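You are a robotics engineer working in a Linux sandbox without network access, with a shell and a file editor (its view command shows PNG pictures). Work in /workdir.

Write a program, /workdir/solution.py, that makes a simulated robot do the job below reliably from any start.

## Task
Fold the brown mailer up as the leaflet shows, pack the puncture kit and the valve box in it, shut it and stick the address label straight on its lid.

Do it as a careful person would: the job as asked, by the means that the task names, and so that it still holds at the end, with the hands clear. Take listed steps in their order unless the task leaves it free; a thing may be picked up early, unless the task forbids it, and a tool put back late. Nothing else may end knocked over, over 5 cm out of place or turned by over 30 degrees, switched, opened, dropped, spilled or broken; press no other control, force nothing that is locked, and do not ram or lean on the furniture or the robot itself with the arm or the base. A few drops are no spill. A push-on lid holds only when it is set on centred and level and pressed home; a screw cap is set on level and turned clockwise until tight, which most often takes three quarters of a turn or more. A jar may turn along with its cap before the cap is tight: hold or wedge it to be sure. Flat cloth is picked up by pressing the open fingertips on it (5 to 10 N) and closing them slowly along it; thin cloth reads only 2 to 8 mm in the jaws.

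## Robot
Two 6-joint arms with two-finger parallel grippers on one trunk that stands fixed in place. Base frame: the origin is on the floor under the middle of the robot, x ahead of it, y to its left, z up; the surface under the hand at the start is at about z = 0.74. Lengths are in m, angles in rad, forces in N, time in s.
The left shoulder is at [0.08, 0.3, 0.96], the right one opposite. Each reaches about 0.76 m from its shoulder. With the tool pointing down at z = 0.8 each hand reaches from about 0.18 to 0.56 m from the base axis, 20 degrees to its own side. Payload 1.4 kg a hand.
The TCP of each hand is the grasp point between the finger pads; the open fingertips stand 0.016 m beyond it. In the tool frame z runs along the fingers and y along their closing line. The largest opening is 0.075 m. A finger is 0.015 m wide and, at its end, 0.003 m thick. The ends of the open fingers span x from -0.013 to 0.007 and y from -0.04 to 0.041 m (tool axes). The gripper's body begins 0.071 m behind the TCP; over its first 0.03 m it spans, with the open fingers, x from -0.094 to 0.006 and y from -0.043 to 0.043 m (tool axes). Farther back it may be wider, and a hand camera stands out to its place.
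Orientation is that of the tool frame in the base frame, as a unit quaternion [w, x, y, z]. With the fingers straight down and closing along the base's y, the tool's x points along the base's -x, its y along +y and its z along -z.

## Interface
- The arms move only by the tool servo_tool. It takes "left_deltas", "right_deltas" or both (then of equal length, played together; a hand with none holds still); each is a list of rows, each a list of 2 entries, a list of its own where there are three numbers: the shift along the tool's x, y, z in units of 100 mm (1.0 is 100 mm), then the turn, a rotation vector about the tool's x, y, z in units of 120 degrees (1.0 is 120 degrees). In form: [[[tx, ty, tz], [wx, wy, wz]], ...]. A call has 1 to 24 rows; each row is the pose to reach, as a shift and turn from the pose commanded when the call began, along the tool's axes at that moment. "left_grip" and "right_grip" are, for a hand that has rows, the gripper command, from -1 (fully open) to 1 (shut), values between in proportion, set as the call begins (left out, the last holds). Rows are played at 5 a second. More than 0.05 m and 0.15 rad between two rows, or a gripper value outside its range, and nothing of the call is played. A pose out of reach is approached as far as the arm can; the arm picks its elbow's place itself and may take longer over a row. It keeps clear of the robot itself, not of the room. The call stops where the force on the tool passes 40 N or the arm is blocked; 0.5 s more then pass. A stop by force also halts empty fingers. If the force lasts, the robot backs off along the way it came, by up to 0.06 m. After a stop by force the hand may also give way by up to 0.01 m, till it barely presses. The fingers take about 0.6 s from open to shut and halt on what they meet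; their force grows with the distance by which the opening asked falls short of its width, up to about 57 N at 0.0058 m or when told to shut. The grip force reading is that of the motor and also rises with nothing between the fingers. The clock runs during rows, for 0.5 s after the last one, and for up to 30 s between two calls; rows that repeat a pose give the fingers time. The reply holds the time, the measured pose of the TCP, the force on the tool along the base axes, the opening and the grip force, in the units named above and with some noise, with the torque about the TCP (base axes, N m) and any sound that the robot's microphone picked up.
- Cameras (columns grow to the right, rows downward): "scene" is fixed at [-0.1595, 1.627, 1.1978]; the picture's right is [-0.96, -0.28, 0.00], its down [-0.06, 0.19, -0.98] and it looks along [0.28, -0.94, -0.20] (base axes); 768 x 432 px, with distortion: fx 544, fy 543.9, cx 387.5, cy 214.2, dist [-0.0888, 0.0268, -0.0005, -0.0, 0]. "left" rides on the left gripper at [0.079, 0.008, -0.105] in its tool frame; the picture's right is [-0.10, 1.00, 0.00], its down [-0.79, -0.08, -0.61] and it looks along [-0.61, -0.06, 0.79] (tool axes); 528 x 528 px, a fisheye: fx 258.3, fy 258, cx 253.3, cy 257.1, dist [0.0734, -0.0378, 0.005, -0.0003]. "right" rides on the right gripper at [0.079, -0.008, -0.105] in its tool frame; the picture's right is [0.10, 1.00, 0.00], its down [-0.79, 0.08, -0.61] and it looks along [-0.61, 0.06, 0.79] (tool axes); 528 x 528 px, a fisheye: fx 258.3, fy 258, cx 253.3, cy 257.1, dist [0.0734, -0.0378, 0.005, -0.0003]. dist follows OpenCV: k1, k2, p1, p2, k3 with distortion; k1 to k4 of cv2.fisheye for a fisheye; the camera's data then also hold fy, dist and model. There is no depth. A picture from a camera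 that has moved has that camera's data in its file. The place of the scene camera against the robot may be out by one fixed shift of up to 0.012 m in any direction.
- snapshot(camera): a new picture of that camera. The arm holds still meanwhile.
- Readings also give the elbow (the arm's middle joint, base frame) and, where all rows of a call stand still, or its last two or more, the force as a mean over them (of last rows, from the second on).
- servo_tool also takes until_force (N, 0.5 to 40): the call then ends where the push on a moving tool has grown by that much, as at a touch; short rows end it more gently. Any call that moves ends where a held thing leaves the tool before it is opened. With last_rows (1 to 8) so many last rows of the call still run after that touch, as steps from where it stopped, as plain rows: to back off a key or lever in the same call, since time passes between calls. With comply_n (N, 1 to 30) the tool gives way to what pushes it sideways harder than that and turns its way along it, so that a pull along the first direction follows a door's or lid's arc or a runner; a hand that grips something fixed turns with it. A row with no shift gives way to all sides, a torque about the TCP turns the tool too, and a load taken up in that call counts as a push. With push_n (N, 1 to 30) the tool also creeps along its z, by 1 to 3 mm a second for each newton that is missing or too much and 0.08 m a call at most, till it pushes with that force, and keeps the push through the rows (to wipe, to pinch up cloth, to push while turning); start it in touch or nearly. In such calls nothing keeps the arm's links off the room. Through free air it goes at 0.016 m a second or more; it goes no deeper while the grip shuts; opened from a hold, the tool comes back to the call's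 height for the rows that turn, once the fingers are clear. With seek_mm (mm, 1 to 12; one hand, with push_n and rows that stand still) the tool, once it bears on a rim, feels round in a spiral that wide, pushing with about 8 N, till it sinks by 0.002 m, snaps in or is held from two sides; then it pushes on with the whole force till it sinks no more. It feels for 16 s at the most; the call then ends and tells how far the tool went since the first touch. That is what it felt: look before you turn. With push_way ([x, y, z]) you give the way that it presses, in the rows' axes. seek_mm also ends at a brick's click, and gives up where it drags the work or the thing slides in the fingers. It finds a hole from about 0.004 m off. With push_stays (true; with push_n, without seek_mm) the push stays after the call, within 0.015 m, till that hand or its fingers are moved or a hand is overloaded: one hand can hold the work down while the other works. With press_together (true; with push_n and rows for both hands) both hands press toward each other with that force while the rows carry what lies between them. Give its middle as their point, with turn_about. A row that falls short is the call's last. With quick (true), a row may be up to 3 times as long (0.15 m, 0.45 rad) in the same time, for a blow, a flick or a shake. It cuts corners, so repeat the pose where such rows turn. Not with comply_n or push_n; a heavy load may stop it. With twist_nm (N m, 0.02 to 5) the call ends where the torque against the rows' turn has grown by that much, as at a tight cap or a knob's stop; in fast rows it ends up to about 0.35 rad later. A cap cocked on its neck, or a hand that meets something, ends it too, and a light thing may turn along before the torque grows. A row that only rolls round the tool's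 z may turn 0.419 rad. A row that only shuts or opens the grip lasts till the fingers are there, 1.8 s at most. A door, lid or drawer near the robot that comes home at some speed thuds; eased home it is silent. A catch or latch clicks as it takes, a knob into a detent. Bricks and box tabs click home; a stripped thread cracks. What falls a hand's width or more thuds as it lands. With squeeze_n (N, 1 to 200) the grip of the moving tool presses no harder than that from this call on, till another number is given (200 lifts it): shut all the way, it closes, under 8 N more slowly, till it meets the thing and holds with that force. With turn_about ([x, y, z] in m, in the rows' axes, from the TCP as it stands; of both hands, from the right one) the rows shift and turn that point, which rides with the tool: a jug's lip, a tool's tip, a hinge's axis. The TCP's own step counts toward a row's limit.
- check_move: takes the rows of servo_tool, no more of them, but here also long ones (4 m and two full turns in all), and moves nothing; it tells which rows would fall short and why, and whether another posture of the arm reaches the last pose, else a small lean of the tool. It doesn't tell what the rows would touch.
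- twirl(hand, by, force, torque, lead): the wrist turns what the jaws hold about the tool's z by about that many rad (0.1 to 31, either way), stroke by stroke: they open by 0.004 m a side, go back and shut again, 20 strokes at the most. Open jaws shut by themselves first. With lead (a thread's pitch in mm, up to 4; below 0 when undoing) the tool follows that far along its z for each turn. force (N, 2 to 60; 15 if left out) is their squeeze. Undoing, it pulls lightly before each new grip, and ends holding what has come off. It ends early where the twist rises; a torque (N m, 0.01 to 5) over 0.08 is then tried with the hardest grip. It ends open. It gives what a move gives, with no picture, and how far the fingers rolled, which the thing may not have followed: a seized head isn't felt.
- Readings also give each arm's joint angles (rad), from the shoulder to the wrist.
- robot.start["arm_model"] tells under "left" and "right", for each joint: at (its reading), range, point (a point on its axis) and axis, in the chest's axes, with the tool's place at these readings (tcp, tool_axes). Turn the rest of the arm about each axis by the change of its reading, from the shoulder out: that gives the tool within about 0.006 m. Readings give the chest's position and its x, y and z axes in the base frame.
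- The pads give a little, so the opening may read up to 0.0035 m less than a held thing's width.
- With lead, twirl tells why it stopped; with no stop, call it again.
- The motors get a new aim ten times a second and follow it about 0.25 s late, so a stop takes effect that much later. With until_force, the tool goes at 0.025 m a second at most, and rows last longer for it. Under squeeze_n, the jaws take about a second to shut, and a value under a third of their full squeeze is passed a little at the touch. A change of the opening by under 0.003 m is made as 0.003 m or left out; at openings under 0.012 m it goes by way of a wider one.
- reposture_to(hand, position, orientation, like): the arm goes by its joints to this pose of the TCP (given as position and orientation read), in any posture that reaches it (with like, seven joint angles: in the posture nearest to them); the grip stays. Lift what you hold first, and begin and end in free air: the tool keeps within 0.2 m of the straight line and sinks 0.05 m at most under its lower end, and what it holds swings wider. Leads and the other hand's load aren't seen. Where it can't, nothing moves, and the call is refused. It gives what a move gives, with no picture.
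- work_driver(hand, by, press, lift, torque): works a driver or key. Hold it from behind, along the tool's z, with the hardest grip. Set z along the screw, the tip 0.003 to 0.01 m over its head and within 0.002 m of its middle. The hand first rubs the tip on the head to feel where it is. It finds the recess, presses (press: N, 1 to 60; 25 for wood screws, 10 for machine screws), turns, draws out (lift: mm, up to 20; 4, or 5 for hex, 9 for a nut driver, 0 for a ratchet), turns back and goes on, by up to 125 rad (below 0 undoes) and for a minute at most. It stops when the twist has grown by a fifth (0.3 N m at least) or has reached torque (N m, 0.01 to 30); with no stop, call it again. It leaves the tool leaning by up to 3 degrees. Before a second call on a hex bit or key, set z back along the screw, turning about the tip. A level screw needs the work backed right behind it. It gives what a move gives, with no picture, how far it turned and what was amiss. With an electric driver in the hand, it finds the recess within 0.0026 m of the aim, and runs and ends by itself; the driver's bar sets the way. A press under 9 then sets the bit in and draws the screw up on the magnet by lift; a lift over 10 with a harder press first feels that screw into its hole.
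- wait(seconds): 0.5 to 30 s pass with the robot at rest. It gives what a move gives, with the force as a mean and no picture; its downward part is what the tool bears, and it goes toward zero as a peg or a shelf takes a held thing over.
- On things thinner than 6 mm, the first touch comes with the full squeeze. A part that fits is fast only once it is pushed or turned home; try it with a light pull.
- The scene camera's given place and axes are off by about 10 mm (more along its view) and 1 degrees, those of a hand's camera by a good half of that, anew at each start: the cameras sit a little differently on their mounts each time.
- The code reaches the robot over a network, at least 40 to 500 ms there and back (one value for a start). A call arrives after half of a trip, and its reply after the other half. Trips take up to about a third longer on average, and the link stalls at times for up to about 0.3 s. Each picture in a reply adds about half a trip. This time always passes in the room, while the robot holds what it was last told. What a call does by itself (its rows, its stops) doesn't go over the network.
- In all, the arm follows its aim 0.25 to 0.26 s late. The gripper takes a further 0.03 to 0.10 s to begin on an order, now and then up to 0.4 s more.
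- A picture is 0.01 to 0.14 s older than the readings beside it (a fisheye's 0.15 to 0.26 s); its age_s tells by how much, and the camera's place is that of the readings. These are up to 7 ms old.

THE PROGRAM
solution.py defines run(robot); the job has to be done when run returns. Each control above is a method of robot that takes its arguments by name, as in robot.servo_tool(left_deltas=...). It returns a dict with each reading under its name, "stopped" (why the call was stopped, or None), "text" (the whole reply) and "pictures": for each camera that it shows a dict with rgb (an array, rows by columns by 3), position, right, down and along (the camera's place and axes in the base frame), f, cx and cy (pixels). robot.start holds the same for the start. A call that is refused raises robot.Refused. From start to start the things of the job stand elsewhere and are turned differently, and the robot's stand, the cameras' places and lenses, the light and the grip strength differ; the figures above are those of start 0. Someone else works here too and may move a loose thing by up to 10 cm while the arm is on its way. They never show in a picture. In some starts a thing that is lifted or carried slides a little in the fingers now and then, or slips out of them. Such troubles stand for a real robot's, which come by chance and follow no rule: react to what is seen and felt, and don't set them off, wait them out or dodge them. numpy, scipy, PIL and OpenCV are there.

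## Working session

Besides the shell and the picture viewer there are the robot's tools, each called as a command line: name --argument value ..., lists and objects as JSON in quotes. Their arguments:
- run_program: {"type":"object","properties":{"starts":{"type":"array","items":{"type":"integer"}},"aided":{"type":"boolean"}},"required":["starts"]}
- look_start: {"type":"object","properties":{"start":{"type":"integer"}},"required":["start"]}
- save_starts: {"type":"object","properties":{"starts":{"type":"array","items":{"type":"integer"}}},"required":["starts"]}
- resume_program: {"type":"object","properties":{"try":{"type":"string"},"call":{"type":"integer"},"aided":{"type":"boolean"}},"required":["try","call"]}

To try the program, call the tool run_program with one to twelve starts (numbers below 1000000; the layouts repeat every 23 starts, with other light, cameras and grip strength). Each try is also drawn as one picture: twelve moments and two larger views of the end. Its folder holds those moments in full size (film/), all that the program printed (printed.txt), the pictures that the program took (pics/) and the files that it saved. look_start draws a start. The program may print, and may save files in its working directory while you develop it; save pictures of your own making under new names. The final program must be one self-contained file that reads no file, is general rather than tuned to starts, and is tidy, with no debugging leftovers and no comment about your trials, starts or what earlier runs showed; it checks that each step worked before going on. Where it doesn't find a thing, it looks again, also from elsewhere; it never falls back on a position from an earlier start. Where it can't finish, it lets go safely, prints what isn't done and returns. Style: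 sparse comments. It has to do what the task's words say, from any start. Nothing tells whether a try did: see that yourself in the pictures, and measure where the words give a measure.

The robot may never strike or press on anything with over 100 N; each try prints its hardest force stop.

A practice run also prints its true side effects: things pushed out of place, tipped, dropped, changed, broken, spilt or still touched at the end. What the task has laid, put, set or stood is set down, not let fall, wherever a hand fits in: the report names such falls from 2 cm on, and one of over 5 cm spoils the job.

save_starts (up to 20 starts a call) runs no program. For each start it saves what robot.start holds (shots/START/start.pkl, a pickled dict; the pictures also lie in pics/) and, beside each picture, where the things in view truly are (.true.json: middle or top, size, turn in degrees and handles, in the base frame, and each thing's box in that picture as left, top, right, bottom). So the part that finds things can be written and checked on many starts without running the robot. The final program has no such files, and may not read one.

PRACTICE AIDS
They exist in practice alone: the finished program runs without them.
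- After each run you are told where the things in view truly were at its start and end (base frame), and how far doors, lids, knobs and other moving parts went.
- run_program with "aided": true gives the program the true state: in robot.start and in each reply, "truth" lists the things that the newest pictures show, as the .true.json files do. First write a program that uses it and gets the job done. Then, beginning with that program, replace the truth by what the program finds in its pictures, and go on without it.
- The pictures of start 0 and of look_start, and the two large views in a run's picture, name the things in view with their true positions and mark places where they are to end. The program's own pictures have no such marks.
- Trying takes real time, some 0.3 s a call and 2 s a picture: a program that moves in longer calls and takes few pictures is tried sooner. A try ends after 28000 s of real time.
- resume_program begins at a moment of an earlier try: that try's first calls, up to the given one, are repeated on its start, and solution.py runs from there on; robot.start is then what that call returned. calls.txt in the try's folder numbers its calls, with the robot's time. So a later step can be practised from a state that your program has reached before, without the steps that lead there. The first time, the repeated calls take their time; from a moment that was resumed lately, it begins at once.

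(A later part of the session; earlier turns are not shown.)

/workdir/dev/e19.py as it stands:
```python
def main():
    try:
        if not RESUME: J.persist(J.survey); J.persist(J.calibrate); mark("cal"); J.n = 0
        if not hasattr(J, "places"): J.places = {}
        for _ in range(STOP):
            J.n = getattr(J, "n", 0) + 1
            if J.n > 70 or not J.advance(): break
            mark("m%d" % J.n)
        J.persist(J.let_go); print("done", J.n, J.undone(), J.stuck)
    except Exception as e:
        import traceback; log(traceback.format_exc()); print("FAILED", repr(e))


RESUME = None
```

```bash
cd /workdir/dev; cat p7_job.py
```

```text
# ---------------------------------------------------------------- the job

# Hand poses (x, y, z, heading, pitch) from which the table is seen, as for the left hand.
TOURS = (((0.27, 0.34, 0.97, 0, 0), (0.33, 0.33, 1.03, 0, 15), (0.42, 0.2, 1.04, -20, 35), (0.36, 0.05, 1.0, -35, 20)),
         ((0.28, 0.46, 0.94, 30, 0), (0.43, 0.42, 0.96, 10, 15), (0.45, 0.12, 0.96, -30, 25), (0.3, 0.14, 0.95, -40, 0)))


class Hands:
    """Moves and looks in the mailer's frame."""

    def __init__(self, robot):
        self.body = Body(robot)
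        self.eyes = Eyes(self.body)
        self.room = Room(self.body, self.eyes)

    @property
    def state(self):
        return self.eyes.x[:STATE].copy()

    def look(self, arm, reaches=(12, 8, 5, 3, 3)):
        """Refine the belief by a picture, which is to show the mailer where it is believed."""
        view, before = self.room.set_off(self.eyes.view(arm)), self.state
        share = self.eyes.fit([view], reaches)
        report(self, share, [view])  # DEV
        if share < MATCH:
            belief = self.eyes.x.copy(), self.eyes.P.copy()
            self.eyes.search([view], before)
            share = self.eyes.fit([view], reaches[-3:])
            report(self, share, [view])  # DEV
            if share < MATCH + 0.15 or view.expected.sum() < 40:
                self.eyes.adopt(*belief)
            elif travel(before[:3], self.state[:3]) > 0.02:
                raise Moved("mailer")
        return view

    def follow(self, arm, keys, speed, grip=None, **options):
        path = [(*placed(key, self.state), key.push @ rz(-self.state[2])) for key in keys]
        self.body.play({arm: path}, speed, {arm: 1 - 2 * keys[0].gap / WIDE if grip is None else grip}, **options)

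    def bear(self, arm, keys, speed=0.05, most=20):
        """Follow the keys against a resistance, pushing harder or softer than they say as it turns out to need."""
        extra = 0
        for key in keys:
            force = np.clip(norm(key.push[0]) + extra, 0.01, most)
            self.follow(arm, [key._replace(push=key.push * force / norm(key.push[0]))], speed)
            extra = force + np.clip(0.8 * arm.shortfall(unit(arm.push[0])), -3, 3) - norm(key.push[0])
            log("    bear %.1f" % force)  # DEV

    def squeeze(self, arm, force, gap=0):
        """Shut the jaws; on something thin they may halt short of the force, and are then told more."""
        for limit in (force, 1.5 * force, 200):
            self.body.play({arm: [(*arm.aim, arm.push)]}, grips={arm: 1 - 2 * gap * MM / WIDE}, rest=8, squeeze_n=limit)
            if gap or arm.squeeze > 0.6 * force or limit > force and arm.gap > 6 * MM:
                break

    def unclasp(self, arm, gap):
        arm.cargo = None
        self.body.play({arm: [(*arm.aim, arm.push)]}, grips={arm: 1 - 2 * gap * MM / WIDE}, rest=3, squeeze_n=200)

    def dwell(self, seconds):
        self.body.take(self.body.robot.wait(seconds=seconds))

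    def approach(self, arm, key):
        """Bring the hand to a key in free air, and set it right by a look from there."""
        self.room.go(arm, *placed(key, self.state), key.gap)
        self.body.settle(arm)
        view = self.look(arm)
        self.follow(arm, [key], 0.03)
        self.body.settle(arm)
        return view

    def bring(self, arm, key, speed):
        """Take what the hand carries to a key over the mailer, even if that is moved meanwhile."""
        for _ in range(3):
            self.room.go(arm, *placed(key, self.state), speed=speed)
            self.body.settle(arm)
            with suppress(Moved):
                return self.look(arm)
        raise Moved("mailer")

    def park(self, arm):
        if norm(arm.aim[0] - self.room.home(arm)[0]) > 0.02:
            self.room.go(arm, *self.room.home(arm))
        if arm.adrift:
            self.body.resync(arm)

    def leave(self, arm, by=20 * MM * UP):
        """Take the push off and draw the hand back, as far as there is room."""
        tip, R = arm.aim
        tips = tip + np.linspace(1, 0, 6)[:, None] * by
        q = inverse(arm.side, tips, R)
        room = np.minimum(leeway(q), (SHELF.distance(balls(arm.side, q, arm.gap)) - SHELF_MARGIN - RADII).min(-1))
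        self.body.play({arm: [(tip, R), (tips[np.argmax(room >= min(room[-1], 0))], R)]}, 0.05)
        self.eyes.moved(2 * MM, 1)

    def tour(self, looks):
        views = []
        for arm in self.body.arms:
            self.park(self.room.other(arm))
            for x, y, z, heading, pitch in looks:
                pose = vec(x, y * arm.side, z), tool(heading * arm.side, pitch)
                if self.room.clearance(arm, inverse(arm.side, *pose), WIDE) > 0.03:
                    self.room.go(arm, *pose, WIDE, 0.2)
                    views.append(self.eyes.view(arm))
        return views

    def seek(self, name, find, views=()):
        """Find a thing in the views, or else in new ones."""
        found = find(views) if views else None
        for looks in TOURS[bool(views):]:
            if found is None:
                found = find(self.tour(looks))
        if found is None:
            raise GiveUp(f"the {name} is nowhere to be seen")
        return found

    def lookout(self, arm, known):
        """The hand's pose from which a picture would add most to what is known, and what would then be known."""
        shape, view = self.eyes.shape, copy(self.eyes.lens[arm])
        middles = np.array([contour.mean(0) for contour in shape.contours])
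        doubt = np.diag(self.eyes.P)[2:STATE - 1] + 1e-4
        target = (middles.mean(0) + doubt @ middles / doubt.sum()) / 2
        R = np.vstack([TILTS] * 3)
        tips = target - np.repeat((0.24, 0.3, 0.36), len(TILTS))[:, None] * R[..., 2] - R @ arm.mount[0]
        q = inverse(arm.side, tips, R)
        some = np.flatnonzero(leeway(q) > 0.1)
        options = [(-np.inf, self.room.home(arm), known)]
        for k in self.room.chance.permutation(some[self.room.clearance(arm, q[some], arm.gap) > 0.05])[:60]:
            view.p, view.R = tips[k] + R[k] @ arm.mount[0], R[k] @ arm.mount[1]
            then = known + self.eyes.telling(self.room.set_off(view, hide=False))
            worth = np.linalg.slogdet(np.eye(STATE) + self.eyes.P[:STATE, :STATE] @ then)[1]
            options.append((worth - 0.4 * np.abs(q[k] - arm.q).max(), (tips[k], R[k]), then))
        return max(options, key=lambda option: option[0])[1:]

    def inspect(self, before):
        """Look the mailer over with both hands' cameras, from more places if need be; before is its state at the last time."""
        views, known = [], 0
        for attempt in range(3):
            for arm in sorted(self.body.arms, key=lambda arm: -norm(arm.aim[0] - self.room.home(arm)[0])):
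                self.park(self.room.other(arm))
                pose, known = self.lookout(arm, known)
                self.room.go(arm, *pose, speed=0.18)
                views.append(self.room.set_off(self.eyes.view(arm)))
            share = self.eyes.recognise(views, before, wide=attempt > 0)
            sync(self, before, share)  # DEV
            if share > 0.7 - 0.07 * attempt:
                self.eyes.former = None
                return views
        raise GiveUp("the mailer doesn't look as it should")


class Job(Hands):
    def __init__(self, robot):
        super().__init__(robot)
        self.label, self.stuck, self.packed = None, None, {}
        self.tries, self.done, self.angles, self.places = Counter(), set(), {}, {}
        self.goal, self.shifts, self.snags = (None, None), 0, 0

    def find_mailer(self, views):
        for pose in blank_poses(views):
            self.eyes.moved(0.02, 5, pose)
            share = self.eyes.fit(views, (30, 22, 16, 10, 6, 4, 3))
            report(self, share)  # DEV
            if share > MATCH:
                return pose

    def survey(self):
        views = self.tour(TOURS[0])
        self.seek("mailer", self.find_mailer, views)
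        self.room.table, leaflet = find_table(views, self.eyes.shape)
        if leaflet:
            self.room.blocks["leaflet"] = leaflet
        self.locate("label", views)
        for name in BOXES:
            self.locate(name, views)

    def spot_label(self, views):
        """The label on its feeder; once it has been taken up, it may be on the lid instead."""
        if self.tries["label label"]:
            self.stuck = label_on_lid(views, self.state)
        return find_label(views, self.room.table) if self.stuck is None else self.label

    def locate(self, name, views=()):
        if name == "label":
            self.label = label = self.seek(name, self.spot_label, views)
            self.room.blocks["feeder"] = Block(*label.centre[:2] + 0.016 * rz(label.yaw)[:2, 1], label.yaw, (0.125, 0.148, 0.08))
        else:
            self.room.blocks[name] = self.seek(name, partial(find_box, name=name, table=self.room.table), views)

    def calibrate(self):
        """Look at the flat blank from close by, with the hands turned this way and that."""
        for arm in self.body.arms[::-1]:
            self.park(self.room.other(arm))
            side, middle = vec(1, arm.side, 1), self.eyes.shape.at("base", 0, 40)
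            for offset, turn in (((0.05, 0.08, 0.1), (-70, 15, 0)), ((0, 0.05, 0.09), (20, 20, -20)), ((0, 0.02, 0.05), (-40, 20, 0))):
                R = tool(*turn * vec(arm.side, 1, arm.side))
                tips = np.linspace(middle + side * offset, side * (0.4, 0.2, TABLE + offset[2]), 20)
                q = inverse(arm.side, tips, np.array([R] * 20))
                fine = (leeway(q) > 0.1) & (self.room.clearance(arm, q, 0.0) > 0.02)
                if fine.any():
                    self.room.go(arm, tips[fine.argmax()], R, 0.0)
                    self.look(arm, (20, 14, 8, 5, 3, 3))

    def put_aside(self, name, floor, way):
        """Set a box down where it is farthest out of the way, and easy to take up later."""
        block, others = self.room.blocks[name], self.room.without(name).blocks.values()
        spots = []
        for x, y in product(np.arange(0.28, 0.58, 0.025), np.arange(0.3, 0.54, 0.025)):
            spot = Block(x, y, np.arctan2(y - 0.3, x), 2 * block.half)
            outline = spot.outline()
            ease = min(floor.distance(way, outline).min() - 0.02, self.room.on_table(outline).min() - 0.01,
                       *[other.distance(outline).min() - 0.02 for other in others])
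            cost = 0.03 * max(0.48 - y, 0) + 0.06 * max(abs(x - 0.42) - 0.06, 0) + 0.5 * max(0.015 - ease, 0)
            if ease > 0:
                spots.append(Move.spot(self.state, *spot.pose, cost))
        spots.sort(key=lambda spot: spot[2])
        for grips in (Move.PLAIN, Move.AWKWARD) if spots else ():
            plan = Move(self.state, name, block, spots[:16], Move.LIFT, grips).best(self.room, self.state)
            log("PLAN aside", name, len(spots), "%.1f" % (plan.score * 1e3), plan.way and plan.way[1:])  # DEV
            if plan.score > (6 if grips is Move.PLAIN else -3) * MM:
                plan.step.perform(self, *plan[2:])
                return True
        return False

    def shift(self, way):
        """Take the mailer as far along the way as one grip allows."""
        kind = Carry if self.eyes.angle("front") > 60 > self.eyes.angle("lid") else Slide
        options = []
        for share in (1, 0.7, 0.5, 0.35, 0.2):
            options.append(kind(self.room, self.state, way[:max(int(share * len(way)), 2)]))
            if options[-1].score > 0.014:
                break
        best = max(options, key=lambda option: option.score + 0.01 * travel(way[0], option.poses[-1]))
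        log("PLAN", kind.__name__, "%.1f" % (best.score * 1e3), way[0] * (1e3, 1e3, deg(1)), best.poses[-1] * (1e3, 1e3, deg(1)), len(best.poses), len(way))  # DEV
        if best.score > 0:
            best.do(self)
        return best.score > 0

    def make_room(self, steps):
        """Shift the mailer, or a box that is in its way, if that gives the steps room that they lack."""
        step, (title, goal) = steps[0], self.goal
        self.shifts += 1
        if self.shifts > 8 or lack_of_room(steps, self.room, self.state, 5 * MM) <= (4 if title == step.title else 2) * MM:
            return False
        floor = Floor(self.room.without(*BOXES), self.state)
        if title != step.title or travel(floor.start, goal) < 0.008:
            goal = floor.place_for(steps)
        self.goal = step.title, goal
        way = floor.way_to(goal) if travel(floor.start, goal) > 0.008 else floor.start[None]
        gaps = {name: floor.distance(way, self.room.blocks[name].outline()).min() for name in BOXES if name not in self.packed}
        lack, without_boxes = (lack_of_room(steps, room, way[-1]) for room in (self.room, floor.room))
        reach = 0.07 if lack > max(without_boxes, 0) + 3 * MM else 0.02 if len(way) > 1 else 0
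        in_the_way = [name for name in sorted(gaps, key=gaps.get) if gaps[name] < reach]
        if not in_the_way and isinstance(step, Pack) and lack > 4 * MM:
            in_the_way, self.goal = list(gaps), (None, None)
        if in_the_way:
            return any(self.put_aside(name, floor, way) for name in in_the_way)
        return len(way) > 1 and self.shift(way)

    def perform(self, step):
        plan, self.goal, self.shifts = step.best(self.room, self.state), (None, None), 0
        title, step = step.title, plan.step
        self.tries[title] += 1
        self.places[title] = self.state[:3]
        log("PLAN", type(step).__name__, step.name, "%.1f" % (plan.score * 1e3), plan.arm and plan.arm.name, describe(plan))  # DEV
        if self.tries[title] > 6:
            raise GiveUp(f"the step '{title}' doesn't come off")
        if plan.score < -5 * MM:
            raise Snag(f"no room for the step '{title}'")
        clicks = self.body.clicks
        try:
            step.perform(self, *plan[2:])
        except Snag:
            for name in step.after:
                self.eyes.loosen(name, 30)
            raise
        finally:
            if self.body.clicks > clicks and isinstance(step, (Roll, Seat)):
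                self.eyes.fix("front", "back", *[name + step.name[-2:] for name in ("outer", "top", "inner", "front_ear", "back_ear")])
        self.done.add(title)
        self.angles[title] = step.angle

    def overbend(self, title, angle, rest, most):
        """How far to bend a crease so that it springs back to rest: further, if the last time left it a little short."""
        short = rest - self.eyes.angle(title.split()[1])
        return min(self.angles.get(title, angle) + (title in self.done and 0 < short < 25) * min(short / 0.6, 12), most)

    def rolled(self, end):
        outer, top, inner = (self.eyes.angle(name + end) for name in ("outer", "top", "inner"))
        return outer > 78 and outer + top + inner > 250

    def fold_walls(self):
        state, angle, bend = self.state, self.eyes.angle, self.overbend
        if angle("back") < 24 or angle("front") < 7:
            prised = bent(state, front=max(10, angle("front")))
            tilted = bent(prised, back=max(35, angle("back")))
            return ([Prise(state, bend("prise front", 28, 11, 45))] * int(angle("front") < 7)
                    + [Tilt(prised, bend("tilt back", 82, 34, 90))] * int(angle("back") < 24)
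                    + [Front(tilted, 140), Back(bent(tilted, front=82), 155)])
        if angle("front") < 60 and max(angle("front_ear_l"), angle("front_ear_r")) < 30:
            return [Front(state, bend("front front", 140, 80, 155))]
        if angle("back") < 88 - 3 * self.tries["back back"] and max(angle("back_ear_l"), angle("back_ear_r")) < 30:
            return [Back(state, bend("back back", 155, 90, 164))]
        for name in ("front_ear_l", "front_ear_r", "back_ear_l", "back_ear_r"):
            if angle(name) < 75:
                return [Ear(state, name, bend("ear " + name, 150, 88, 160))]

    def roll_sides(self):
        state, lid, back = self.state, self.eyes.angle("lid"), self.eyes.angle("back")
        for end, other in (("_r", "_l"), ("_l", "_r")):
            if not self.rolled(end):
                # The side has to pass in front of the lid's wing, and over the back wall's ear.
                if lid > 3 + 2 * (self.tries["pinch tuck"] - self.tries["roll inner" + end]):
                    return [Pinch([state], "tuck", [(x, 256) for x in (-20, 0, 20)], wall="lid", angle=-12)]
                allowed = 2 * self.tries["pinch back_ear_r"]
                if not 84 - allowed < back < 93.5 - lid + allowed and not self.rolled(other):
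                    return [Either(*[Pinch([state], "back_ear" + e, [(s * 110, 82), (s * 118, 82)], wall="back", angle=92 - max(lid, 0) if back < 88 else 85)
                                     for s, e in ((1, "_r"), (-1, "_l"))])]
                return [Roll(state, end)]
            if "seat top" + end not in self.done:
                return [Seat(state, end)]
            if "top" + end not in self.eyes.fixed and self.tries["roll inner" + end] < 4:
                return [Roll(state, end)]

    def pack_boxes(self):
        for name in BOXES:
            if name not in self.packed:
                x = [place - np.sign(place) * 58 for place in self.packed.values()] + [29]
                return [Pack(self.state, name, self.room.blocks[name], np.clip(x[0], -36, 36))]

    def shut_lid(self):
        state, angle = self.state, self.eyes.angle
        if angle("lid") < 30:
            for name in ("wing_r", "wing_l"):
                if angle(name) < 91 - 2 * self.tries["wing " + name]:
                    return [Wing(state, name, self.overbend("wing " + name, 158, 95, 164))]
            if angle("tuck") < 35:
                return [Crease(state, 92)]
        if angle("lid") < 72:
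            return [Shut(state), Label(bent(state, lid=90, tuck=90), self.label)]
        if "dab lid" not in self.done or angle("lid") < 84 - 3 * self.tries["dab lid"]:
            return [Dab(state, "lid", [(0, -45)], 10, 70)]

    def stick_label(self):
        if self.stuck is None:
            return [Label(self.state, self.label)]
        if "dab label" not in self.done:
            x, y, yaw = self.stuck
            return [Dab(self.state, "label", [np.clip((x, y) + along * polar(deg(yaw) + 90), -50, 50) for along in (48, 29, 10, -10, -29, -48)], 8, 44)]

    def next_steps(self):
        """The leaflet's next step by how the mailer lies now, followed by others that are to have room in the same place."""
        if self.eyes.angle("rock") > 8:
            return [Flatten(self.state)]
        sides_up = self.rolled("_r") or self.rolled("_l")
        return (not sides_up and self.fold_walls()) or self.roll_sides() or self.pack_boxes() or self.shut_lid() or self.stick_label()

    def take_stock(self, before):
        """See how the mailer and the boxes lie."""
        for name in NAMES[1:]:
            hidden = name in ("tuck", "wing_r", "wing_l") and self.eyes.angle("lid") > 80
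            self.eyes.loosen(name, 0.5 if hidden else 6 if self.eyes.angle(name) > 5 else 2)
        views = self.inspect(before)
        for name in BOXES:
            if name not in self.packed:
                seen = find_box(views, name, self.room.table)
                if name not in self.room.blocks or seen and norm(seen.centre - self.room.blocks[name].centre) > 0.008:
                    self.locate(name, views)
                x, y, _ = rz(-self.state[2]) @ (self.room.blocks[name].centre - self.eyes.shape.t[0]) / MM
                if self.rolled("_r") and self.rolled("_l") and abs(x) < 55 and abs(y) < 40:
                    self.packed[name] = x
                    del self.room.blocks[name]
        if self.tries["label label"] and self.stuck is None:
            self.stuck = label_on_lid(views, self.state)

    def let_go(self):
        """Put back what the hands carry, open them where they are, and draw them back."""
        for arm in sorted(self.body.arms, key=lambda arm: arm not in self.body.busy):
            if arm.cargo is not None and arm.gap > 0.02:
                tip, R = arm.taken
                self.room.go(arm, tip + 0.02 * UP, R)
                self.body.play({arm: [(tip, R, wrench(-2 * UP))]}, 0.03)
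                self.unclasp(arm, 75)
            if norm(arm.aim[0] - self.room.home(arm)[0]) > 0.02:
                gap, holding = arm.gap / MM, MM < arm.gap < 0.02 or arm.cargo is not None
                self.unclasp(arm, gap + 20 * holding)
                if holding or self.room.clearance(arm, inverse(arm.side, *arm.aim), arm.gap) < 0.01:
                    self.leave(arm, -(0.065 if gap > 1 else 0.035) * arm.aim[1][:, 2])
            self.park(arm)

    def recover(self, snag):
        print("trying again:", type(snag).__name__.lower(), snag)
        log("SNAG", type(snag).__name__, snag)  # DEV
        self.snags += not isinstance(snag, Moved)
        self.let_go()
        if isinstance(snag, Missing):
            self.room.blocks.pop(str(snag), None)
            self.locate(str(snag))

    def persist(self, action, snag=None):
        for _ in range(5):
            try:
                if snag:
                    self.recover(snag)
                return action()
            except Snag as another:
                snag = another
        raise GiveUp(f"the arms can't get on ({snag})")

    def advance(self):
        """Take one step on; False when none is left."""
        before, steps, snag = self.state, self.next_steps(), None
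        if not steps:
            return False
        tries = self.tries[steps[0].title]
        self.room.whim = min(0.15 * (self.snags + tries), 0.9)
        self.room.shunned = self.places[steps[0].title] if tries in (3, 5) else None
        steps[0].need += 2 * MM * min(self.snags, 4)
        try:
            if not self.make_room(steps):
                self.perform(steps[0])
            self.snags = 0
        except Snag as trouble:
            snag = trouble
        self.persist(partial(self.take_stock, before), snag)
        return True

    def undone(self):
        parts = {"the mailer isn't folded": self.rolled("_r") and self.rolled("_l"),
                 **{f"the {name} isn't packed": name in self.packed for name in BOXES},
                 "the lid isn't shut": "dab lid" in self.done and self.eyes.angle("lid") >= 72,
                 "the label isn't stuck on straight": "dab label" in self.done and abs(self.stuck[2]) < rad(5)}
        return [part for part, done in parts.items() if not done]
```

```bash
cd /workdir/dev; sed -n 1,110p p3_room.py; cat /workdir/tmp/t33.py; cat /workdir/tmp/ed.py; cat off.py
```

```text
# ---------------------------------------------------------------- keeping clear

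# Balls (x, y, z, radius) in mm from the fingertip, in the tool's axes.
FINGER_BALLS = vec((0, 2, -4, 4), (0, 3, -15, 6), (-10, 3, -22, 6), (-2, 6, -32, 8), (-20, 5, -36, 7), (-4, 10, -50, 10),
                   (-22, 9, -52, 9), (-40, 6, -50, 8), (-6, 13, -72, 13), (-30, 13, -72, 13), (-55, 10, -70, 11),
                   (-72, 8, -72, 9), (-87, 6, -76, 7))
BODY_BALLS = vec(*[(x, y, -102, 16) for x in (-79, -56, -32, -9) for y in (-28, 0, 28)],
                 (0, 0, -141, 11), (30, 0, -139, 13), (60, 0, -137, 14), (91, 0, -135, 22),
                 (-44, 0, -135, 29), (-44, 0, -160, 29), (-44, 0, -185, 29))
RADII = np.r_[FINGER_BALLS[:, 3], FINGER_BALLS[:, 3], BODY_BALLS[:, 3], 31, 31, 30, 40, [38] * 5, 50, 30, 20] * MM
FINGERS = 2 * len(FINGER_BALLS)
LINK = np.arange(len(RADII)) >= FINGERS + len(BODY_BALLS) - 4
# The robot keeps its own links farther apart than it does its hands.
KEEP_OFF = np.r_[0.009 * LINK[:-3], 0.02, 0.025, 0.03]
WIDE = 0.075


def hand_balls(tip, R, gap):
    finger = FINGER_BALLS[:, :3] * MM
    local = np.vstack([finger, finger * vec(1, -1, 1), BODY_BALLS[:, :3] * MM])
    local = local + np.multiply.outer(gap, np.outer(np.repeat([0.5, -0.5, 0], [len(finger)] * 2 + [len(BODY_BALLS)]), (0, 1, 0)))
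    return tip[..., None, :] + local @ np.swapaxes(R, -1, -2)


def balls(side, q, gap):
    """Centres of the balls that cover a hand and its forearm."""
    points, axes, R = chain(side, q)
    shoulder, elbow, knuckle, wrist = (points[..., k, None, :] for k in (1, 2, 3, 4))
    motor = wrist + side * axes[..., 4, None, :] * vec([0.04], [0.068]) + 0.1 * (knuckle - wrist)
    bow = np.cross(axes[..., 2, None, :], elbow - knuckle) * vec(0, 0.03, 0.06, 0.06, 0.06, 0.04, 0)[:, None]
    return np.concatenate([hand_balls(points[..., 5, :] + R @ HAND, R, gap), motor, (wrist + knuckle) / 2,
                           knuckle + (elbow - knuckle) * np.linspace(0, 1, 7)[:, None] + bow,
                           elbow + (shoulder - elbow) * vec([0.25], [0.5])], -2)


class Block:
    """An upright box."""

    def __init__(self, x, y, yaw, size, floor=TABLE):
        self.centre, self.yaw, self.half = vec(x, y, floor + size[2] / 2), yaw, vec(*size) / 2

    def distance(self, points):
        return norm(np.maximum(np.abs((points - self.centre) @ rz(self.yaw)) - self.half, 0))

    @property
    def pose(self):
        return np.r_[self.centre[:2], self.yaw]

    def silhouette(self, eye):
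        """Points on the outline as seen from eye, in the block's axes, and the way that each edge runs."""
        facing = (eye - self.centre) @ rz(self.yaw) * vec([1], [-1]) > self.half
        points, ways = [], []
        for k, a, b in product(range(3), (0, 1), (0, 1)):
            i, j = (k + 1) % 3, (k + 2) % 3
            if facing[a, i] != facing[b, j]:
                for t in np.linspace(-0.85, 0.85, int(self.half[k] / (2 * MM))):
                    points.append(np.roll((t, 1 - 2 * a, 1 - 2 * b), k) * self.half)
                    ways.append(np.eye(3)[k])
        return np.array(points), np.array(ways)

    def trace(self, view, image, least, reaches=(26, 16, 10, 6, 4, 3), height_sd=1.5 * MM):
        """Move the block so that its outline lies where the image falls off. Gives the share of it that matches."""
        start = np.r_[self.centre, self.yaw]
        x, info = start.copy(), np.diag(vec(0.03, 0.03, height_sd, 0.5) ** -2)
        for reach in reaches:
            local, ways = self.silhouette(view.p)

            def pixels(x, ahead=0):
                return view.project(x[:3] + (local + ahead * ways) @ rz(-x[3]))

            normal = unit((pixels(x, MM) - pixels(x)) @ rz(1.571)[:2, :2])
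            normal *= np.sign(((pixels(x) - view.project(x[:3])) * normal).sum(1))[:, None]
            steps = np.arange(-reach - 2, reach + 2.1, 0.5)
            line = view.sample(image, pixels(x)[:, None] + normal[:, None] * steps[None, :, None])
            score = (line[:, 1:-5] - line[:, 5:-1]) / 2 + (line[:, :-6] - line[:, 6:]) / 2
            offset, height = peak(score * np.exp(-0.5 * (steps[3:-3] / (1.5 * reach)) ** 2), steps[3:-3])
            target = pixels(x) + normal * offset[:, None]
            seen = view.inside(pixels(x))
            for _ in range(3):
                error = ((pixels(x) - target) * normal).sum(1)
                J = np.transpose([((pixels(x + d) - target) * normal).sum(1) - error for d in np.eye(4) * 1e-5]) / 1e-5
                weight = seen * (height > least) / (1 + (4 * error / reach) ** 2) / (reach / 2) ** 2
                x -= np.linalg.solve(info + J.T @ (J * weight[:, None]), info @ (x - start) + J.T @ (weight * error))
            self.centre, self.yaw = x[:3].copy(), x[3]
        return np.sum(seen & (height > least) & (np.abs(error) < 1 + 1.2 * MM * norm(J[:, :3]))) / max(seen.sum(), 0.7 * len(seen))

    def outline(self, inset=0):
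        corners = vec((1, 1, 0), (-1, 1, 0), (-1, -1, 0), (1, -1, 0)) * (self.half - inset)
        edges = [np.linspace(a, b, int(norm(b - a) / 0.015) + 2) for a, b in zip(corners, np.roll(corners, 1, 0))]
        return self.centre + np.vstack(edges) @ rz(-self.yaw)

    def frame(self):
        return np.vstack([self.outline() + level * self.half * UP for level in (-1, 0, 1)])


SHELF = Block(0, 0, 0, (0.3, 0.84, 0.063), 0.83)
SHELF_MARGIN = 0.024


def card_distance(shape, points, without=()):
    best = np.full(points.shape[:-1], np.inf)
    for k, name in enumerate(NAMES):
        if name not in without:
            local = (points - shape.t[k]) @ shape.R[k]
            best = np.minimum(best, np.hypot(np.maximum(beyond_outline(k, local[..., :2]), 0), local[..., 2]))
    return best - CARD / 2 * MM


exec(open('/workdir/dev/off.py').read())
import re
for d in sorted(glob.glob('/workdir/runs/084_start*')):
    txt=open(d+'/log.txt').read()
    for m,name in re.findall(r'MARK (m\d+) \d+\n(?:    try.*\n)*PLAN Ear (back_ear_.)',txt):
        J=load(f'{d}/{m}.pkl')[1]; S.J,S.B,S.E=J,J.body,J.eyes; J.room.whim=0
        step=J.next_steps()[0]; plan=step.best(J.room,J.state); keys=plan.way[0]
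        out=[]
        wing='wing'+name[-2:]; others=[n for n in S.NAMES if n not in(wing,'lid')]
        for k in range(7):
            best=(1,0)
            for t in (0,0.25,0.5,0.75):
                R=keys.R[k]@S.rot(t*S.rotvec(keys.R[k].T@keys.R[k+1])); tip=keys.tip[k]*(1-t)+t*keys.tip[k+1]
                c=S.hand_balls(tip,R,0.0)+S.TABLE*S.UP
                dist=S.card_distance(S.local_shape(step.states[k]),c,others)-S.RADII[:len(c)]
                best=min(best,(dist.min(),int(dist.argmin())))
            out.append('%.0f(%d)'%(best[0]*1e3,best[1]))
        print(d[-7:],m,name,'%.1f'%(plan.score*1e3),S.describe(plan).split('seat')[0],' '.join(out),flush=True)
import os; os.chdir('/workdir/dev')
def sub(f,a,b,new):
    s=open(f).read(); assert s.count(a)==1,(f,a,s.count(a)); i=s.index(a); j=s.index(b,i) if b else len(s)
    open(f,'w').write(s[:i]+new+s[j:])
def rep(f,a,b,n=1):
    s=open(f).read(); assert s.count(a)==n,(f,a,s.count(a)); open(f,'w').write(s.replace(a,b))
# offline helpers: load solution as module with a fake robot
import pickle,sys,os,json,glob,time,types
os.chdir('/workdir/tmp')
S=types.ModuleType('S'); sys.modules['S']=S
exec(compile(open('/workdir/solution.py').read(),'solution.py','exec'),S.__dict__)
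np=S.np
S.log=print
def truth(n):
    T={}
    for f in glob.glob(f'/workdir/shots/{n}/**/*.true.json',recursive=True):
        d=json.load(open(f))
        for t in (d if isinstance(d,list) else d['things']): T[t['name']]=t
    return T
def job(n,true=True):
    r=types.SimpleNamespace(start=pickle.load(open(f'/workdir/shots/{n}/start.pkl','rb')))
    J=S.Job(r); T=truth(n)
    if true:
        t=T['address label']; T['label feeder']=dict(centre=np.array(t['centre'])+S.rz(np.radians(t['yaw']))@[0,0.026,0],yaw=t['yaw'])
        t=T['brown mailer']; J.eyes.moved(0.003,1,(t['centre'][0],t['centre'][1],np.radians(t['yaw'])))
        for name,key,size in (("feeder","label feeder",(0.125,0.125,0.08)),("kit","puncture kit",(0.095,0.05,0.016)),("valves","valve box",(0.085,0.045,0.016))):
            if key in T: J.room.blocks[name]=S.Block(*T[key]['centre'][:2],np.radians(T[key]['yaw']),size)
    return J,T
def why(J,arm,keys,st):
    q=S.inverse(arm.side,*S.placed(keys,st)); c=S.balls(arm.side,q,keys.gap)
    out={'lee':round(float(S.leeway(q).min()),2)}
    for n,d in [('shelf',S.SHELF.distance(c)-0.012),('table',np.where(np.arange(c.shape[-2])>=S.FINGERS,c[...,2]-S.TABLE,1))]+[(n,b.distance(c)) for n,b in J.room.blocks.items()]:
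        d=d-S.RADII; i=np.unravel_index(d.argmin(),d.shape); 
        if d.min()<0.03: out[n]=(round(d.min()*1e3),tuple(map(int,i)))
    return out
def ckpt(run,name):
    import io
    class U(pickle.Unpickler):
        def find_class(s,m,n): return getattr(S,n) if hasattr(S,n) and not m.startswith('numpy') else super().find_class(m,n)
    c,J,T,l=U(open(glob.glob(f'/workdir/runs/{run:03d}_*/{name}.pkl')[0],'rb')).load()
    S.J,S.B,S.E=J,J.body,J.eyes; S.TRUTH.update(T)
    return J
def load(f):
    class U(pickle.Unpickler):
        def find_class(s,m,n): return getattr(S,n) if hasattr(S,n) and not m.startswith('numpy') else super().find_class(m,n)
    return U(open(f,'rb')).load()
def wake(v):
    v.rgb=v.rgb.astype(np.float32)
    if not hasattr(v,'clear'): v.clear=np.ones((528,528),np.uint8); v.blot(v.arms[0],v.arms[1]+0.0005)
    return v
def survey(n):
    views,J,T=load(glob.glob(f'/workdir/runs/*_start{n}/survey.pkl')[-1])
    S.J,S.B,S.E=J,J.body,J.eyes; S.TRUTH.clear(); S.TRUTH.update(T)
    return [wake(v) for v in views],J,T
```

```bash
cd /workdir/dev; sed -n 175,381p p1_arm.py; sed -n 690,760p p5_steps.py
```

```text
    torque = np.zeros(6)
    for k, (mass, centre) in enumerate(zip((1.47, 0.98, 0.47, 0.4, 0.8), centres)):
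        torque[:k + 2] += 9.81 * mass * np.cross(axes, centre - points)[:k + 2, 2]
    return torque


class Arm:
    def __init__(self, name, start):
        self.name, self.side = name, 1 if name == "left" else -1
        self.cal = CAL_MEAN.copy()
        self.way = np.zeros(6)
        self.bias = np.zeros(6)
        self.lead = np.zeros(6)
        self.push, self.load = SLACK, np.zeros(6)
        self.grip, self.adrift = -1.0, False
        # Points of what the hand carries, in its axes, and the pose at which it took that up.
        self.cargo = self.taken = None
        model, picture = start["arm_model"][name], start["pictures"][name]
        R = Rotation.from_matrix(np.array(model["tool_axes"]).T).as_matrix()
        tip = np.array(model["tcp"]) + vec(0, 0, 0.96) + R @ TIP
        self.command = tip, R
        self.q = inverse(self.side, tip, R)
        self.aim = self.command
        view = View(picture)
        self.mount = R.T @ (view.p - tip), R.T @ view.R
        self.read(start)

    def read(self, reply):
        q = np.array(reply[self.name + "_joint angles"])[[0, 1, 3, 4, 5, 6]]
        tip, R = forward(self.side, q)
        tcp = tip - R @ TIP
        J = jacobian(self.side, q, tcp)
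        q = q + J.T @ np.linalg.solve(J @ J.T + 0.02 * np.eye(3), np.array(reply[self.name + "_position"]) - tcp)
        step = q - self.q
        self.way = np.clip(self.way + np.where(np.abs(step) > 0.0015, step / 0.005, 0), -1, 1)
        self.q = q
        self.gap, self.squeeze = reply[self.name + "_finger_gap"], reply[self.name + "_grasp_force"]
        self.force = np.array(reply[self.name + "_force"])  # DEV

    def slack(self, q, way, cal=None):
        """True joint angles less those read."""
        cal = self.cal if cal is None else cal
        return cal[:6] - cal[6:12] * gravity_torque(self.side, q) - cal[12:18] * way

    @property
    def pose(self):
        return forward(self.side, self.q + self.slack(self.q, self.way) - FLEX * self.load)

    @property
    def tip(self):
        return self.pose[0]

    def joints_for(self, tip, R):
        q = inverse(self.side, tip, R)
        if leeway(q) < -0.019:
            raise Snag(f"the {self.name} hand can't reach {np.round(tip, 3)}")
        return q - self.slack(q, 0)

    def commands(self, poses, pushes):
        """Commanded poses that make the soft, sticky joints follow the given true poses."""
        wanted = [self.joints_for(*self.aim)] + [self.joints_for(*pose) for pose in poses]
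        out = []
        for k, (pose, push) in enumerate(zip(poses, pushes), 1):
            self.lead = np.clip(self.lead + (wanted[k] - wanted[k - 1]) / 0.001, -1, 1)
            self.load = joint_loads(self.side, wanted[k], push)
            q = wanted[k] + self.lead * (0.9 * FRICTION + self.cal[12:18]) + self.bias + self.load * (1 / STIFFNESS + FLEX)
            out.append(np.clip(q, LOW + 0.004, HIGH - 0.004))
        self.aim, self.push = poses[-1], pushes[-1]
        return [forward(self.side, q) for q in out]

    def rows(self, commands):
        tip0, R0 = self.command
        tcp0 = tip0 - R0 @ TIP
        return [[list(R0.T @ (tip - R @ TIP - tcp0) / 0.1), list(rotvec(R0.T @ R) / rad(120))] for tip, R in commands]

    def relax(self):
        """Aim at where the hand is."""
        self.push, self.load, self.lead = SLACK, np.zeros(6), np.zeros(6)
        self.aim = self.pose

    def lose_command(self):
        """After a call that was cut short, the command lies about where the arm is."""
        self.command, self.adrift = forward(self.side, self.q), True

    def shortfall(self, way):
        """The further force along way that would bring the fingertip to its aim."""
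        give = ((jacobian(self.side, self.q, self.aim[0]).T @ way) ** 2 / STIFFNESS).sum()
        return (self.aim[0] - self.tip) @ way / give

    def miss(self):
        """Joint angles still to go to the aim."""
        return self.joints_for(*self.aim) + self.cal[12:18] * self.way - self.q


def resample(tracks, speed, rest=1):
    """Equal-length tracks of (tip, R, push) waypoints, cut into rows that ease in and out."""
    spans = np.full(len(tracks[0]) - 1, 1e-3)
    for track in tracks:
        for k, (a, b) in enumerate(zip(track, track[1:])):
            spans[k] = max(spans[k], norm(b[0] - a[0]) / (speed / 5), norm(rotvec(a[1].T @ b[1])) / min(speed + 0.03, 0.11),
                           norm(b[2] - a[2]) @ vec(0.4, 5))
    marks = np.r_[0, np.cumsum(spans)]
    ramp = min(speed / 0.03, marks[-1] ** 0.5)
    count = int(np.ceil(marks[-1] + ramp))
    pace = np.minimum(1, np.minimum(np.arange(count) + 1, count - np.arange(count)) / (ramp + 1))
    along = np.r_[np.cumsum(pace) / pace.sum() * marks[-1], [marks[-1]] * rest]
    out = []
    for track in tracks:
        rows = []
        for s in along:
            k = min(np.searchsorted(marks, s, side="right") - 1, len(spans) - 1)
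            t, a, b = (s - marks[k]) / spans[k], track[k], track[k + 1]
            rows.append((a[0] + t * (b[0] - a[0]), a[1] @ rot(t * rotvec(a[1].T @ b[1])), a[2] + t * (b[2] - a[2])))
        out.append(rows)
    return out


class Body:
    """Both arms, moved in true fingertip poses."""

    def __init__(self, robot):
        self.robot = robot
        self.left, self.right = self.arms = [Arm(name, robot.start) for name in HANDS]
        self.reply, self.clicks, self.busy = robot.start, 0, []

    def take(self, reply):
        for arm in self.arms:
            arm.read(reply)
        self.reply = self.hear(reply)

    def hear(self, reply):
        self.clicks += reply.get("text", "").count("click")
        return reply

    def play(self, paths, speed=0.12, grips=None, rest=1, **options):
        """paths: arm -> waypoints (tip, R[, push]); a push is the wrench that the fingertip is to exert."""
        arms = self.busy = list(paths)
        tracks = [[(*arm.aim, arm.push)] + [(w[0], w[1], w[2] if len(w) > 2 else SLACK) for w in paths[arm]]
                  for arm in arms]
        commands = {arm: arm.commands([r[:2] for r in rows], [r[2] for r in rows])
                    for arm, rows in zip(arms, resample(tracks, speed, rest))}
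        for arm, grip in (grips or {}).items():
            arm.grip = float(np.clip(grip, -1, 1))
        return self.send(commands, **options)

    def send(self, commands, again=3, **options):
        count = len(next(iter(commands.values())))
        for part in np.array_split(np.arange(count), -(-count // 24)):
            call = dict(options)
            for arm, poses in commands.items():
                call[arm.name + "_deltas"] = arm.rows([poses[k] for k in part])
                call[arm.name + "_grip"] = arm.grip
                arm.command = poses[part[-1]]
            try:
                self.take(self.robot.servo_tool(**call))
                stopped = self.reply["stopped"] or "out of reach" * ("out of reach" in self.reply["text"])
            except self.robot.Refused as refusal:
                stopped = f"refused: {refusal}"
            trace(self, list(commands))  # DEV
            row = re.search(r"row (\d+).*left the tool", stopped)
            if row and again and all(arm.cargo is None for arm in self.arms):
                return self.send(self.rejoin(commands, part[min(int(row[1]), len(part)) - 1]), again - 1, **options)
            if stopped:
                for arm in self.arms if self.reply["stopped"] else commands:
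                    arm.lose_command()
                    arm.relax()
                raise Snag(stopped)

    def rejoin(self, commands, row):
        """A stop has reset both arms' commands: the rows that lead back to them and go on from the given one."""
        rest = [commands[arm][row:] if arm in commands else [arm.command] for arm in self.arms]
        for arm in self.arms:
            arm.lose_command()
        back = resample([[(*arm.command, SLACK), (*rows[0], SLACK)] for arm, rows in zip(self.arms, rest)], 0.06, 0)
        count = max(map(len, rest))
        return {arm: [row[:2] for row in lead] + (rows * count)[:count] for arm, lead, rows in zip(self.arms, back, rest)}

    def resync(self, arm):
        """In free air: make the robot's commanded pose the one that is reckoned with here."""
        tip, R = arm.command = forward(arm.side, arm.q)
        with suppress(self.robot.Refused):
            self.take(self.robot.reposture_to(hand=arm.name, position=list(tip - R @ TIP), like=self.reply[arm.name + "_joint angles"],
                                              orientation=list(np.roll(Rotation.from_matrix(R).as_quat(), 1))))
        arm.aim, arm.bias, arm.adrift = arm.pose, np.zeros(6), False

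    def settle(self, *arms, within=2.5 * MM, tries=2):
        """In free air: nudge each joint on through its friction till the fingertip is at its aim."""
        for _ in range(tries):
            commands = {}
            for arm in arms:
                if norm(arm.tip - arm.aim[0]) < within:
                    continue
                miss = arm.miss()
                moving = np.abs(miss) > 0.0012
                onward = moving & (np.sign(miss) == np.sign(arm.lead))
                arm.bias = np.clip(arm.bias + np.where(onward, 0.8, 0.4 * moving) * miss, -0.012, 0.012)
                arm.lead = np.where(moving, np.sign(miss), arm.lead)
                commands[arm] = arm.commands([arm.aim], [arm.push]) * 2
            if not commands:
                break
            self.send(commands)

    def rebase(self, arm, cal):
        """A new calibration; the aim is renamed so that the arm stays put."""
        q = arm.joints_for(*arm.aim)
        arm.cal = cal
        arm.aim = forward(arm.side, q + arm.slack(q, 0))
        self.release(job, arm, way)


class Shut(Step):
    """A fingertip turns the tuck flap down; the jaws close on it and the lid as on a wedge, take that into the mailer, and press the lid home."""
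    name, after = "lid", {"lid": 88, "tuck": 90}
    HINGE, LID, SHANK, TUCK = vec(-61.5, 56.5), 119.7, 33, 120
    # While the wedge is let go: the lid's angle, the hand's lean, the jaws' gap and the force on the lid.
    HOME = ((76, 27, 40, 3), (79, 13, 48, 3), (83, 0, 58, 4), (91, 0, 68, 8))
    need, spots = 0.012, [(0.38, 0.03, -95), (0.4, 0.18, -140), (0.4, -0.15, -40)]

    def __init__(self, state):
        self.rest = lid, tuck = deg(state[2 + np.array([INDEX["lid"], INDEX["tuck"]])])
        self.marks = [(lid + np.clip(45 - lid, 0, 16) * t ** 0.5, tuck + t * (self.TUCK - tuck)) for t in (0.2, 0.45, 0.7, 0.95)]
        ways, marks = sides(-90, (-25, 0, 25), range(-30, 41, 10)), [self.rest, self.marks[-1], (55, self.TUCK), (74, self.TUCK), (90, 92)]
        keys = stacked([stacked([self.on_tuck(way, *self.rest, 14), self.on_tuck(way, *marks[1]), self.wedge(way, 55),
                                 self.wedge(way, 74), self.on_lid(way, *self.HOME[-1])]) for way in ways])
        centres, states = hand_balls(*keys[:3]), [bent(state, lid=lid, tuck=tuck) for lid, tuck in marks]
        room = np.min([from_card(centres[:, k], [state], skip=8) for k, state in enumerate(states)], 0)
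        self.offer(ways, keys, states, np.minimum(2 * room - 0.012, ENOUGH) - 1e-4 * np.abs([way.pitch for way in ways]))
        self.hold = on_side_wall(states)

    def lean(self, lid):
        return lid + self.TUCK / 2 - 90

    def on_tuck(self, way, lid, tuck, off=0):
        """The force is the one that bends both creases so far from their rest."""
        shank = self.SHANK * polar(90 - lid - tuck) + (CARD / 2 + off) * polar(180 - lid - tuck)
        levers = np.array([self.LID * polar(90 - lid) + shank, shank])
        push = np.linalg.solve(levers[:, ::-1] * (1, -1), (185, 170) * np.minimum((vec(lid, tuck) - self.rest) / (18, 48), 1))
        return way.key(*self.HINGE + levers[0], self.lean(self.marks[-1][0]), 46, push)

    def wedge(self, way, lid):
        lever = self.LID * polar(90 - lid) - self.SHANK * polar(90 - self.lean(lid))
        return way.key(*self.HINGE + lever, self.lean(lid), 34, (0, -230 / max(lever[0], 55)), 0)

    def on_lid(self, way, lid, lean, gap, force):
        return way.key(*self.HINGE + (self.LID - self.SHANK - 4) * polar(90 - lid) + CARD / 2 * polar(180 - lid), lean, gap, (0, -force), -1)

    def tuck_in(self, job, arm, way):
        job.follow(arm, [self.on_tuck(way, *self.rest)], 0.02)
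        for mark in self.marks:
            job.follow(arm, [self.on_tuck(way, *mark)], 0.03)
        job.squeeze(arm, 10, 34)
        job.eyes.moved(5 * MM, 3)
        for lid in np.linspace(self.marks[-1][0], 74, 7):
            job.follow(arm, [self.wedge(way, lid)], 0.04)
            if norm(arm.tip - arm.aim[0]) > 0.022:
                job.body.play({arm: [arm.pose]}, 0.04)
                raise Snag("the lid won't go down")
        for mark in self.HOME:
            job.follow(arm, [self.on_lid(way, *mark)], 0.03, squeeze_n=200)
        job.dwell(5)

    def do(self, job, arm, way, seat):
        job.approach(arm, self.on_tuck(way, *self.rest, 14))
        try:
            self.tuck_in(job, arm, way)
        finally:
            job.unclasp(arm, 75)
            job.leave(arm, -0.06 * arm.aim[1][:, 2])


class Dab(Step):
    """Both fingertips press on the shut lid, at one place after another."""
    after = {"lid": 90}

    def __init__(self, state, name, points, force, gap):
        self.name, self.points, self.force, self.gap = name, points, force, gap
        ways = [tool(heading, pitch) for heading, pitch in product((90, -90), (-15, 0, 15, 30))]
        keys = stacked([stacked([self.at(R, points[0], 25), self.at(R, points[-1], 0, force)]) for R in ways])
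```

```bash
cd /workdir/dev; ./build.sh e19.py; time python3 /workdir/tmp/t33.py > /workdir/tmp/t33_before.txt; cat /workdir/tmp/t33_before.txt; nproc; cat build.sh; grep -n "^def rot\|^def rotvec" -A4 p1_arm.py
```

```text
start24 m9 back_ear_l 18.8 90/0/-45 90/0/-45 90/0/-45 150/-20/-45  45(13) 44(18) 36(35) 22(32) 18(32) 25(29) 16(32)
start24 m11 back_ear_r 15.0 60/-20/45 90/0/30 120/40/15 120/40/15  45(41) 22(37) 15(34) 0(12) 9(25) 10(26) 9(26)
start24 m13 back_ear_r 25.3 30/-20/30 30/-20/30 30/-20/30 30/-20/45  43(0) 38(5) 32(37) 22(37) 20(37) 23(37) 14(37)
start28 m13 back_ear_l 21.7 120/-20/-45 120/-20/-45 120/-20/-45 150/-20/-45  47(13) 46(13) 42(35) 33(32) 17(32) 14(32) 20(29)
start28 m16 back_ear_r 10.5 150/40/30 120/40/30 120/40/30 120/40/15  21(28) 16(28) 25(11) 23(12) 23(25) 30(25) 19(25)
start29 m12 back_ear_l 22.3 90/0/-45 120/-20/-45 120/-20/-45 150/-20/-45  45(13) 46(13) 44(18) 34(35) 32(32) 33(32) 16(29)
start29 m14 back_ear_r 14.1 150/40/30 120/40/30 120/40/15 120/40/15  36(37) 29(31) 22(28) 8(12) 13(25) 13(26) 12(26)
start33 m10 back_ear_l 19.9 90/0/-45 120/-20/-45 120/-20/-45 150/-20/-45  46(13) 46(13) 44(35) 34(35) 33(32) 35(32) 17(29)
start33 m12 back_ear_r 15.0 90/0/15 60/-20/30 60/-20/30 30/-20/45  10(39) 33(37) 24(37) 18(34) 15(34) 41(4) 23(31)
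start34 m7 back_ear_l 16.0 90/-20/-30 90/-20/-30 120/-20/-45 120/0/-45  45(13) 39(18) 34(35) 34(35) 27(29) 10(29) 5(29)
start34 m9 back_ear_r 16.6 60/-20/45 60/-20/45 60/-20/45 30/-20/45  46(0) 46(0) 45(5) 38(34) 35(34) 40(31) 21(31)
start36 m8 back_ear_l 20.7 90/0/-45 120/-20/-45 120/-20/-45 150/-20/-45  46(13) 46(13) 44(35) 35(35) 19(32) 15(32) 18(29)
start36 m10 back_ear_r 14.5 60/-20/30 60/-20/30 30/-20/45 30/-20/45  26(41) 32(37) 24(37) 24(37) 47(0) 42(7) 24(31)
start37 m8 back_ear_l 19.6 120/-20/-30 120/-20/-30 120/-20/-30 150/-20/-45  36(35) 27(35) 21(35) 12(32) 9(32) 38(17) 23(29)
start37 m11 back_ear_r 17.0 60/-20/45 60/-20/30 30/-20/45 30/-20/45  37(37) 27(37) 24(37) 24(34) 47(2) 40(4) 27(31)
start38 m11 back_ear_l 18.8 120/-20/-45 120/-20/-45 150/-20/-45 150/-20/-45  47(13) 46(13) 45(13) 44(13) 45(15) 37(29) 21(29)
start38 m12 back_ear_r 17.9 60/-20/45 60/-20/45 60/-20/45 30/-20/45  47(0) 46(0) 44(0) 36(34) 18(31) 13(31) 28(31)
start40 m11 back_ear_l 21.5 120/-20/-45 120/-20/-45 120/-20/-45 150/-20/-45  47(13) 46(13) 43(35) 33(32) 17(32) 14(32) 20(29)
start40 m13 back_ear_r 16.5 60/-20/45 60/-20/45 60/-20/45 30/-20/45  46(0) 46(0) 45(0) 37(34) 19(31) 15(31) 29(31)
start41 m11 back_ear_l 19.9 120/-20/-45 120/-20/-45 120/-20/-45 150/-20/-45  47(13) 46(13) 42(35) 32(32) 29(32) 37(29) 21(29)
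start41 m13 back_ear_r 18.3 150/40/45 120/40/45 120/40/45 120/40/15  48(0) 45(10) 37(11) 26(11) 15(25) 25(26) 15(26)
start46 m18 back_ear_l 17.7 60/20/-30 90/0/-30 150/-20/-45 150/-20/-45  34(35) 23(35) 18(35) 43(13) 45(14) 33(32) 16(32)
start46 m20 back_ear_r 15.0 60/-20/30 90/0/30 60/0/30 30/-20/45  16(41) 20(37) 11(34) 9(34) 12(31) 10(28) 22(31)
start48 m9 back_ear_l 15.9 120/-20/-45 120/-20/-45 150/-20/-45 150/-20/-45  35(41) 46(13) 46(13) 43(13) 45(14) 34(32) 17(32)
start48 m12 back_ear_r 16.8 90/20/30 60/-20/45 60/-20/45 30/-20/45  18(37) 46(0) 45(5) 38(37) 21(34) 17(34) 20(31)
2
#!/bin/bash
# build.sh main.py [run start mark]
cd /workdir/dev
cat p1_arm.py p0_dev.py p[2-9]_*.py x_common.py $1 > ../solution.py
if [ -n "$2" ]; then f=$(ls ../runs/$(printf %03d $2)_start$3/$4.pkl); echo "RESUME = '$(base64 -w0 $f)'" >> ../solution.py; echo $f; grep -h "MARK $4 " $(dirname $f)/log.txt; fi
echo "STOP = ${STOP:-99}" >> ../solution.py
python3 -c "import ast;ast.parse(open('../solution.py').read())"
72:def rot(w):
73-    return cv2.Rodrigues(np.asarray(w, float))[0]
74-
75-
76:def rotvec(R):
77-    return Rotation.from_matrix(R).as_rotvec()
78-
79-
80-rad, deg = np.radians, np.degrees
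real	1m16.570s
user	1m14.947s
sys	0m1.768s
```

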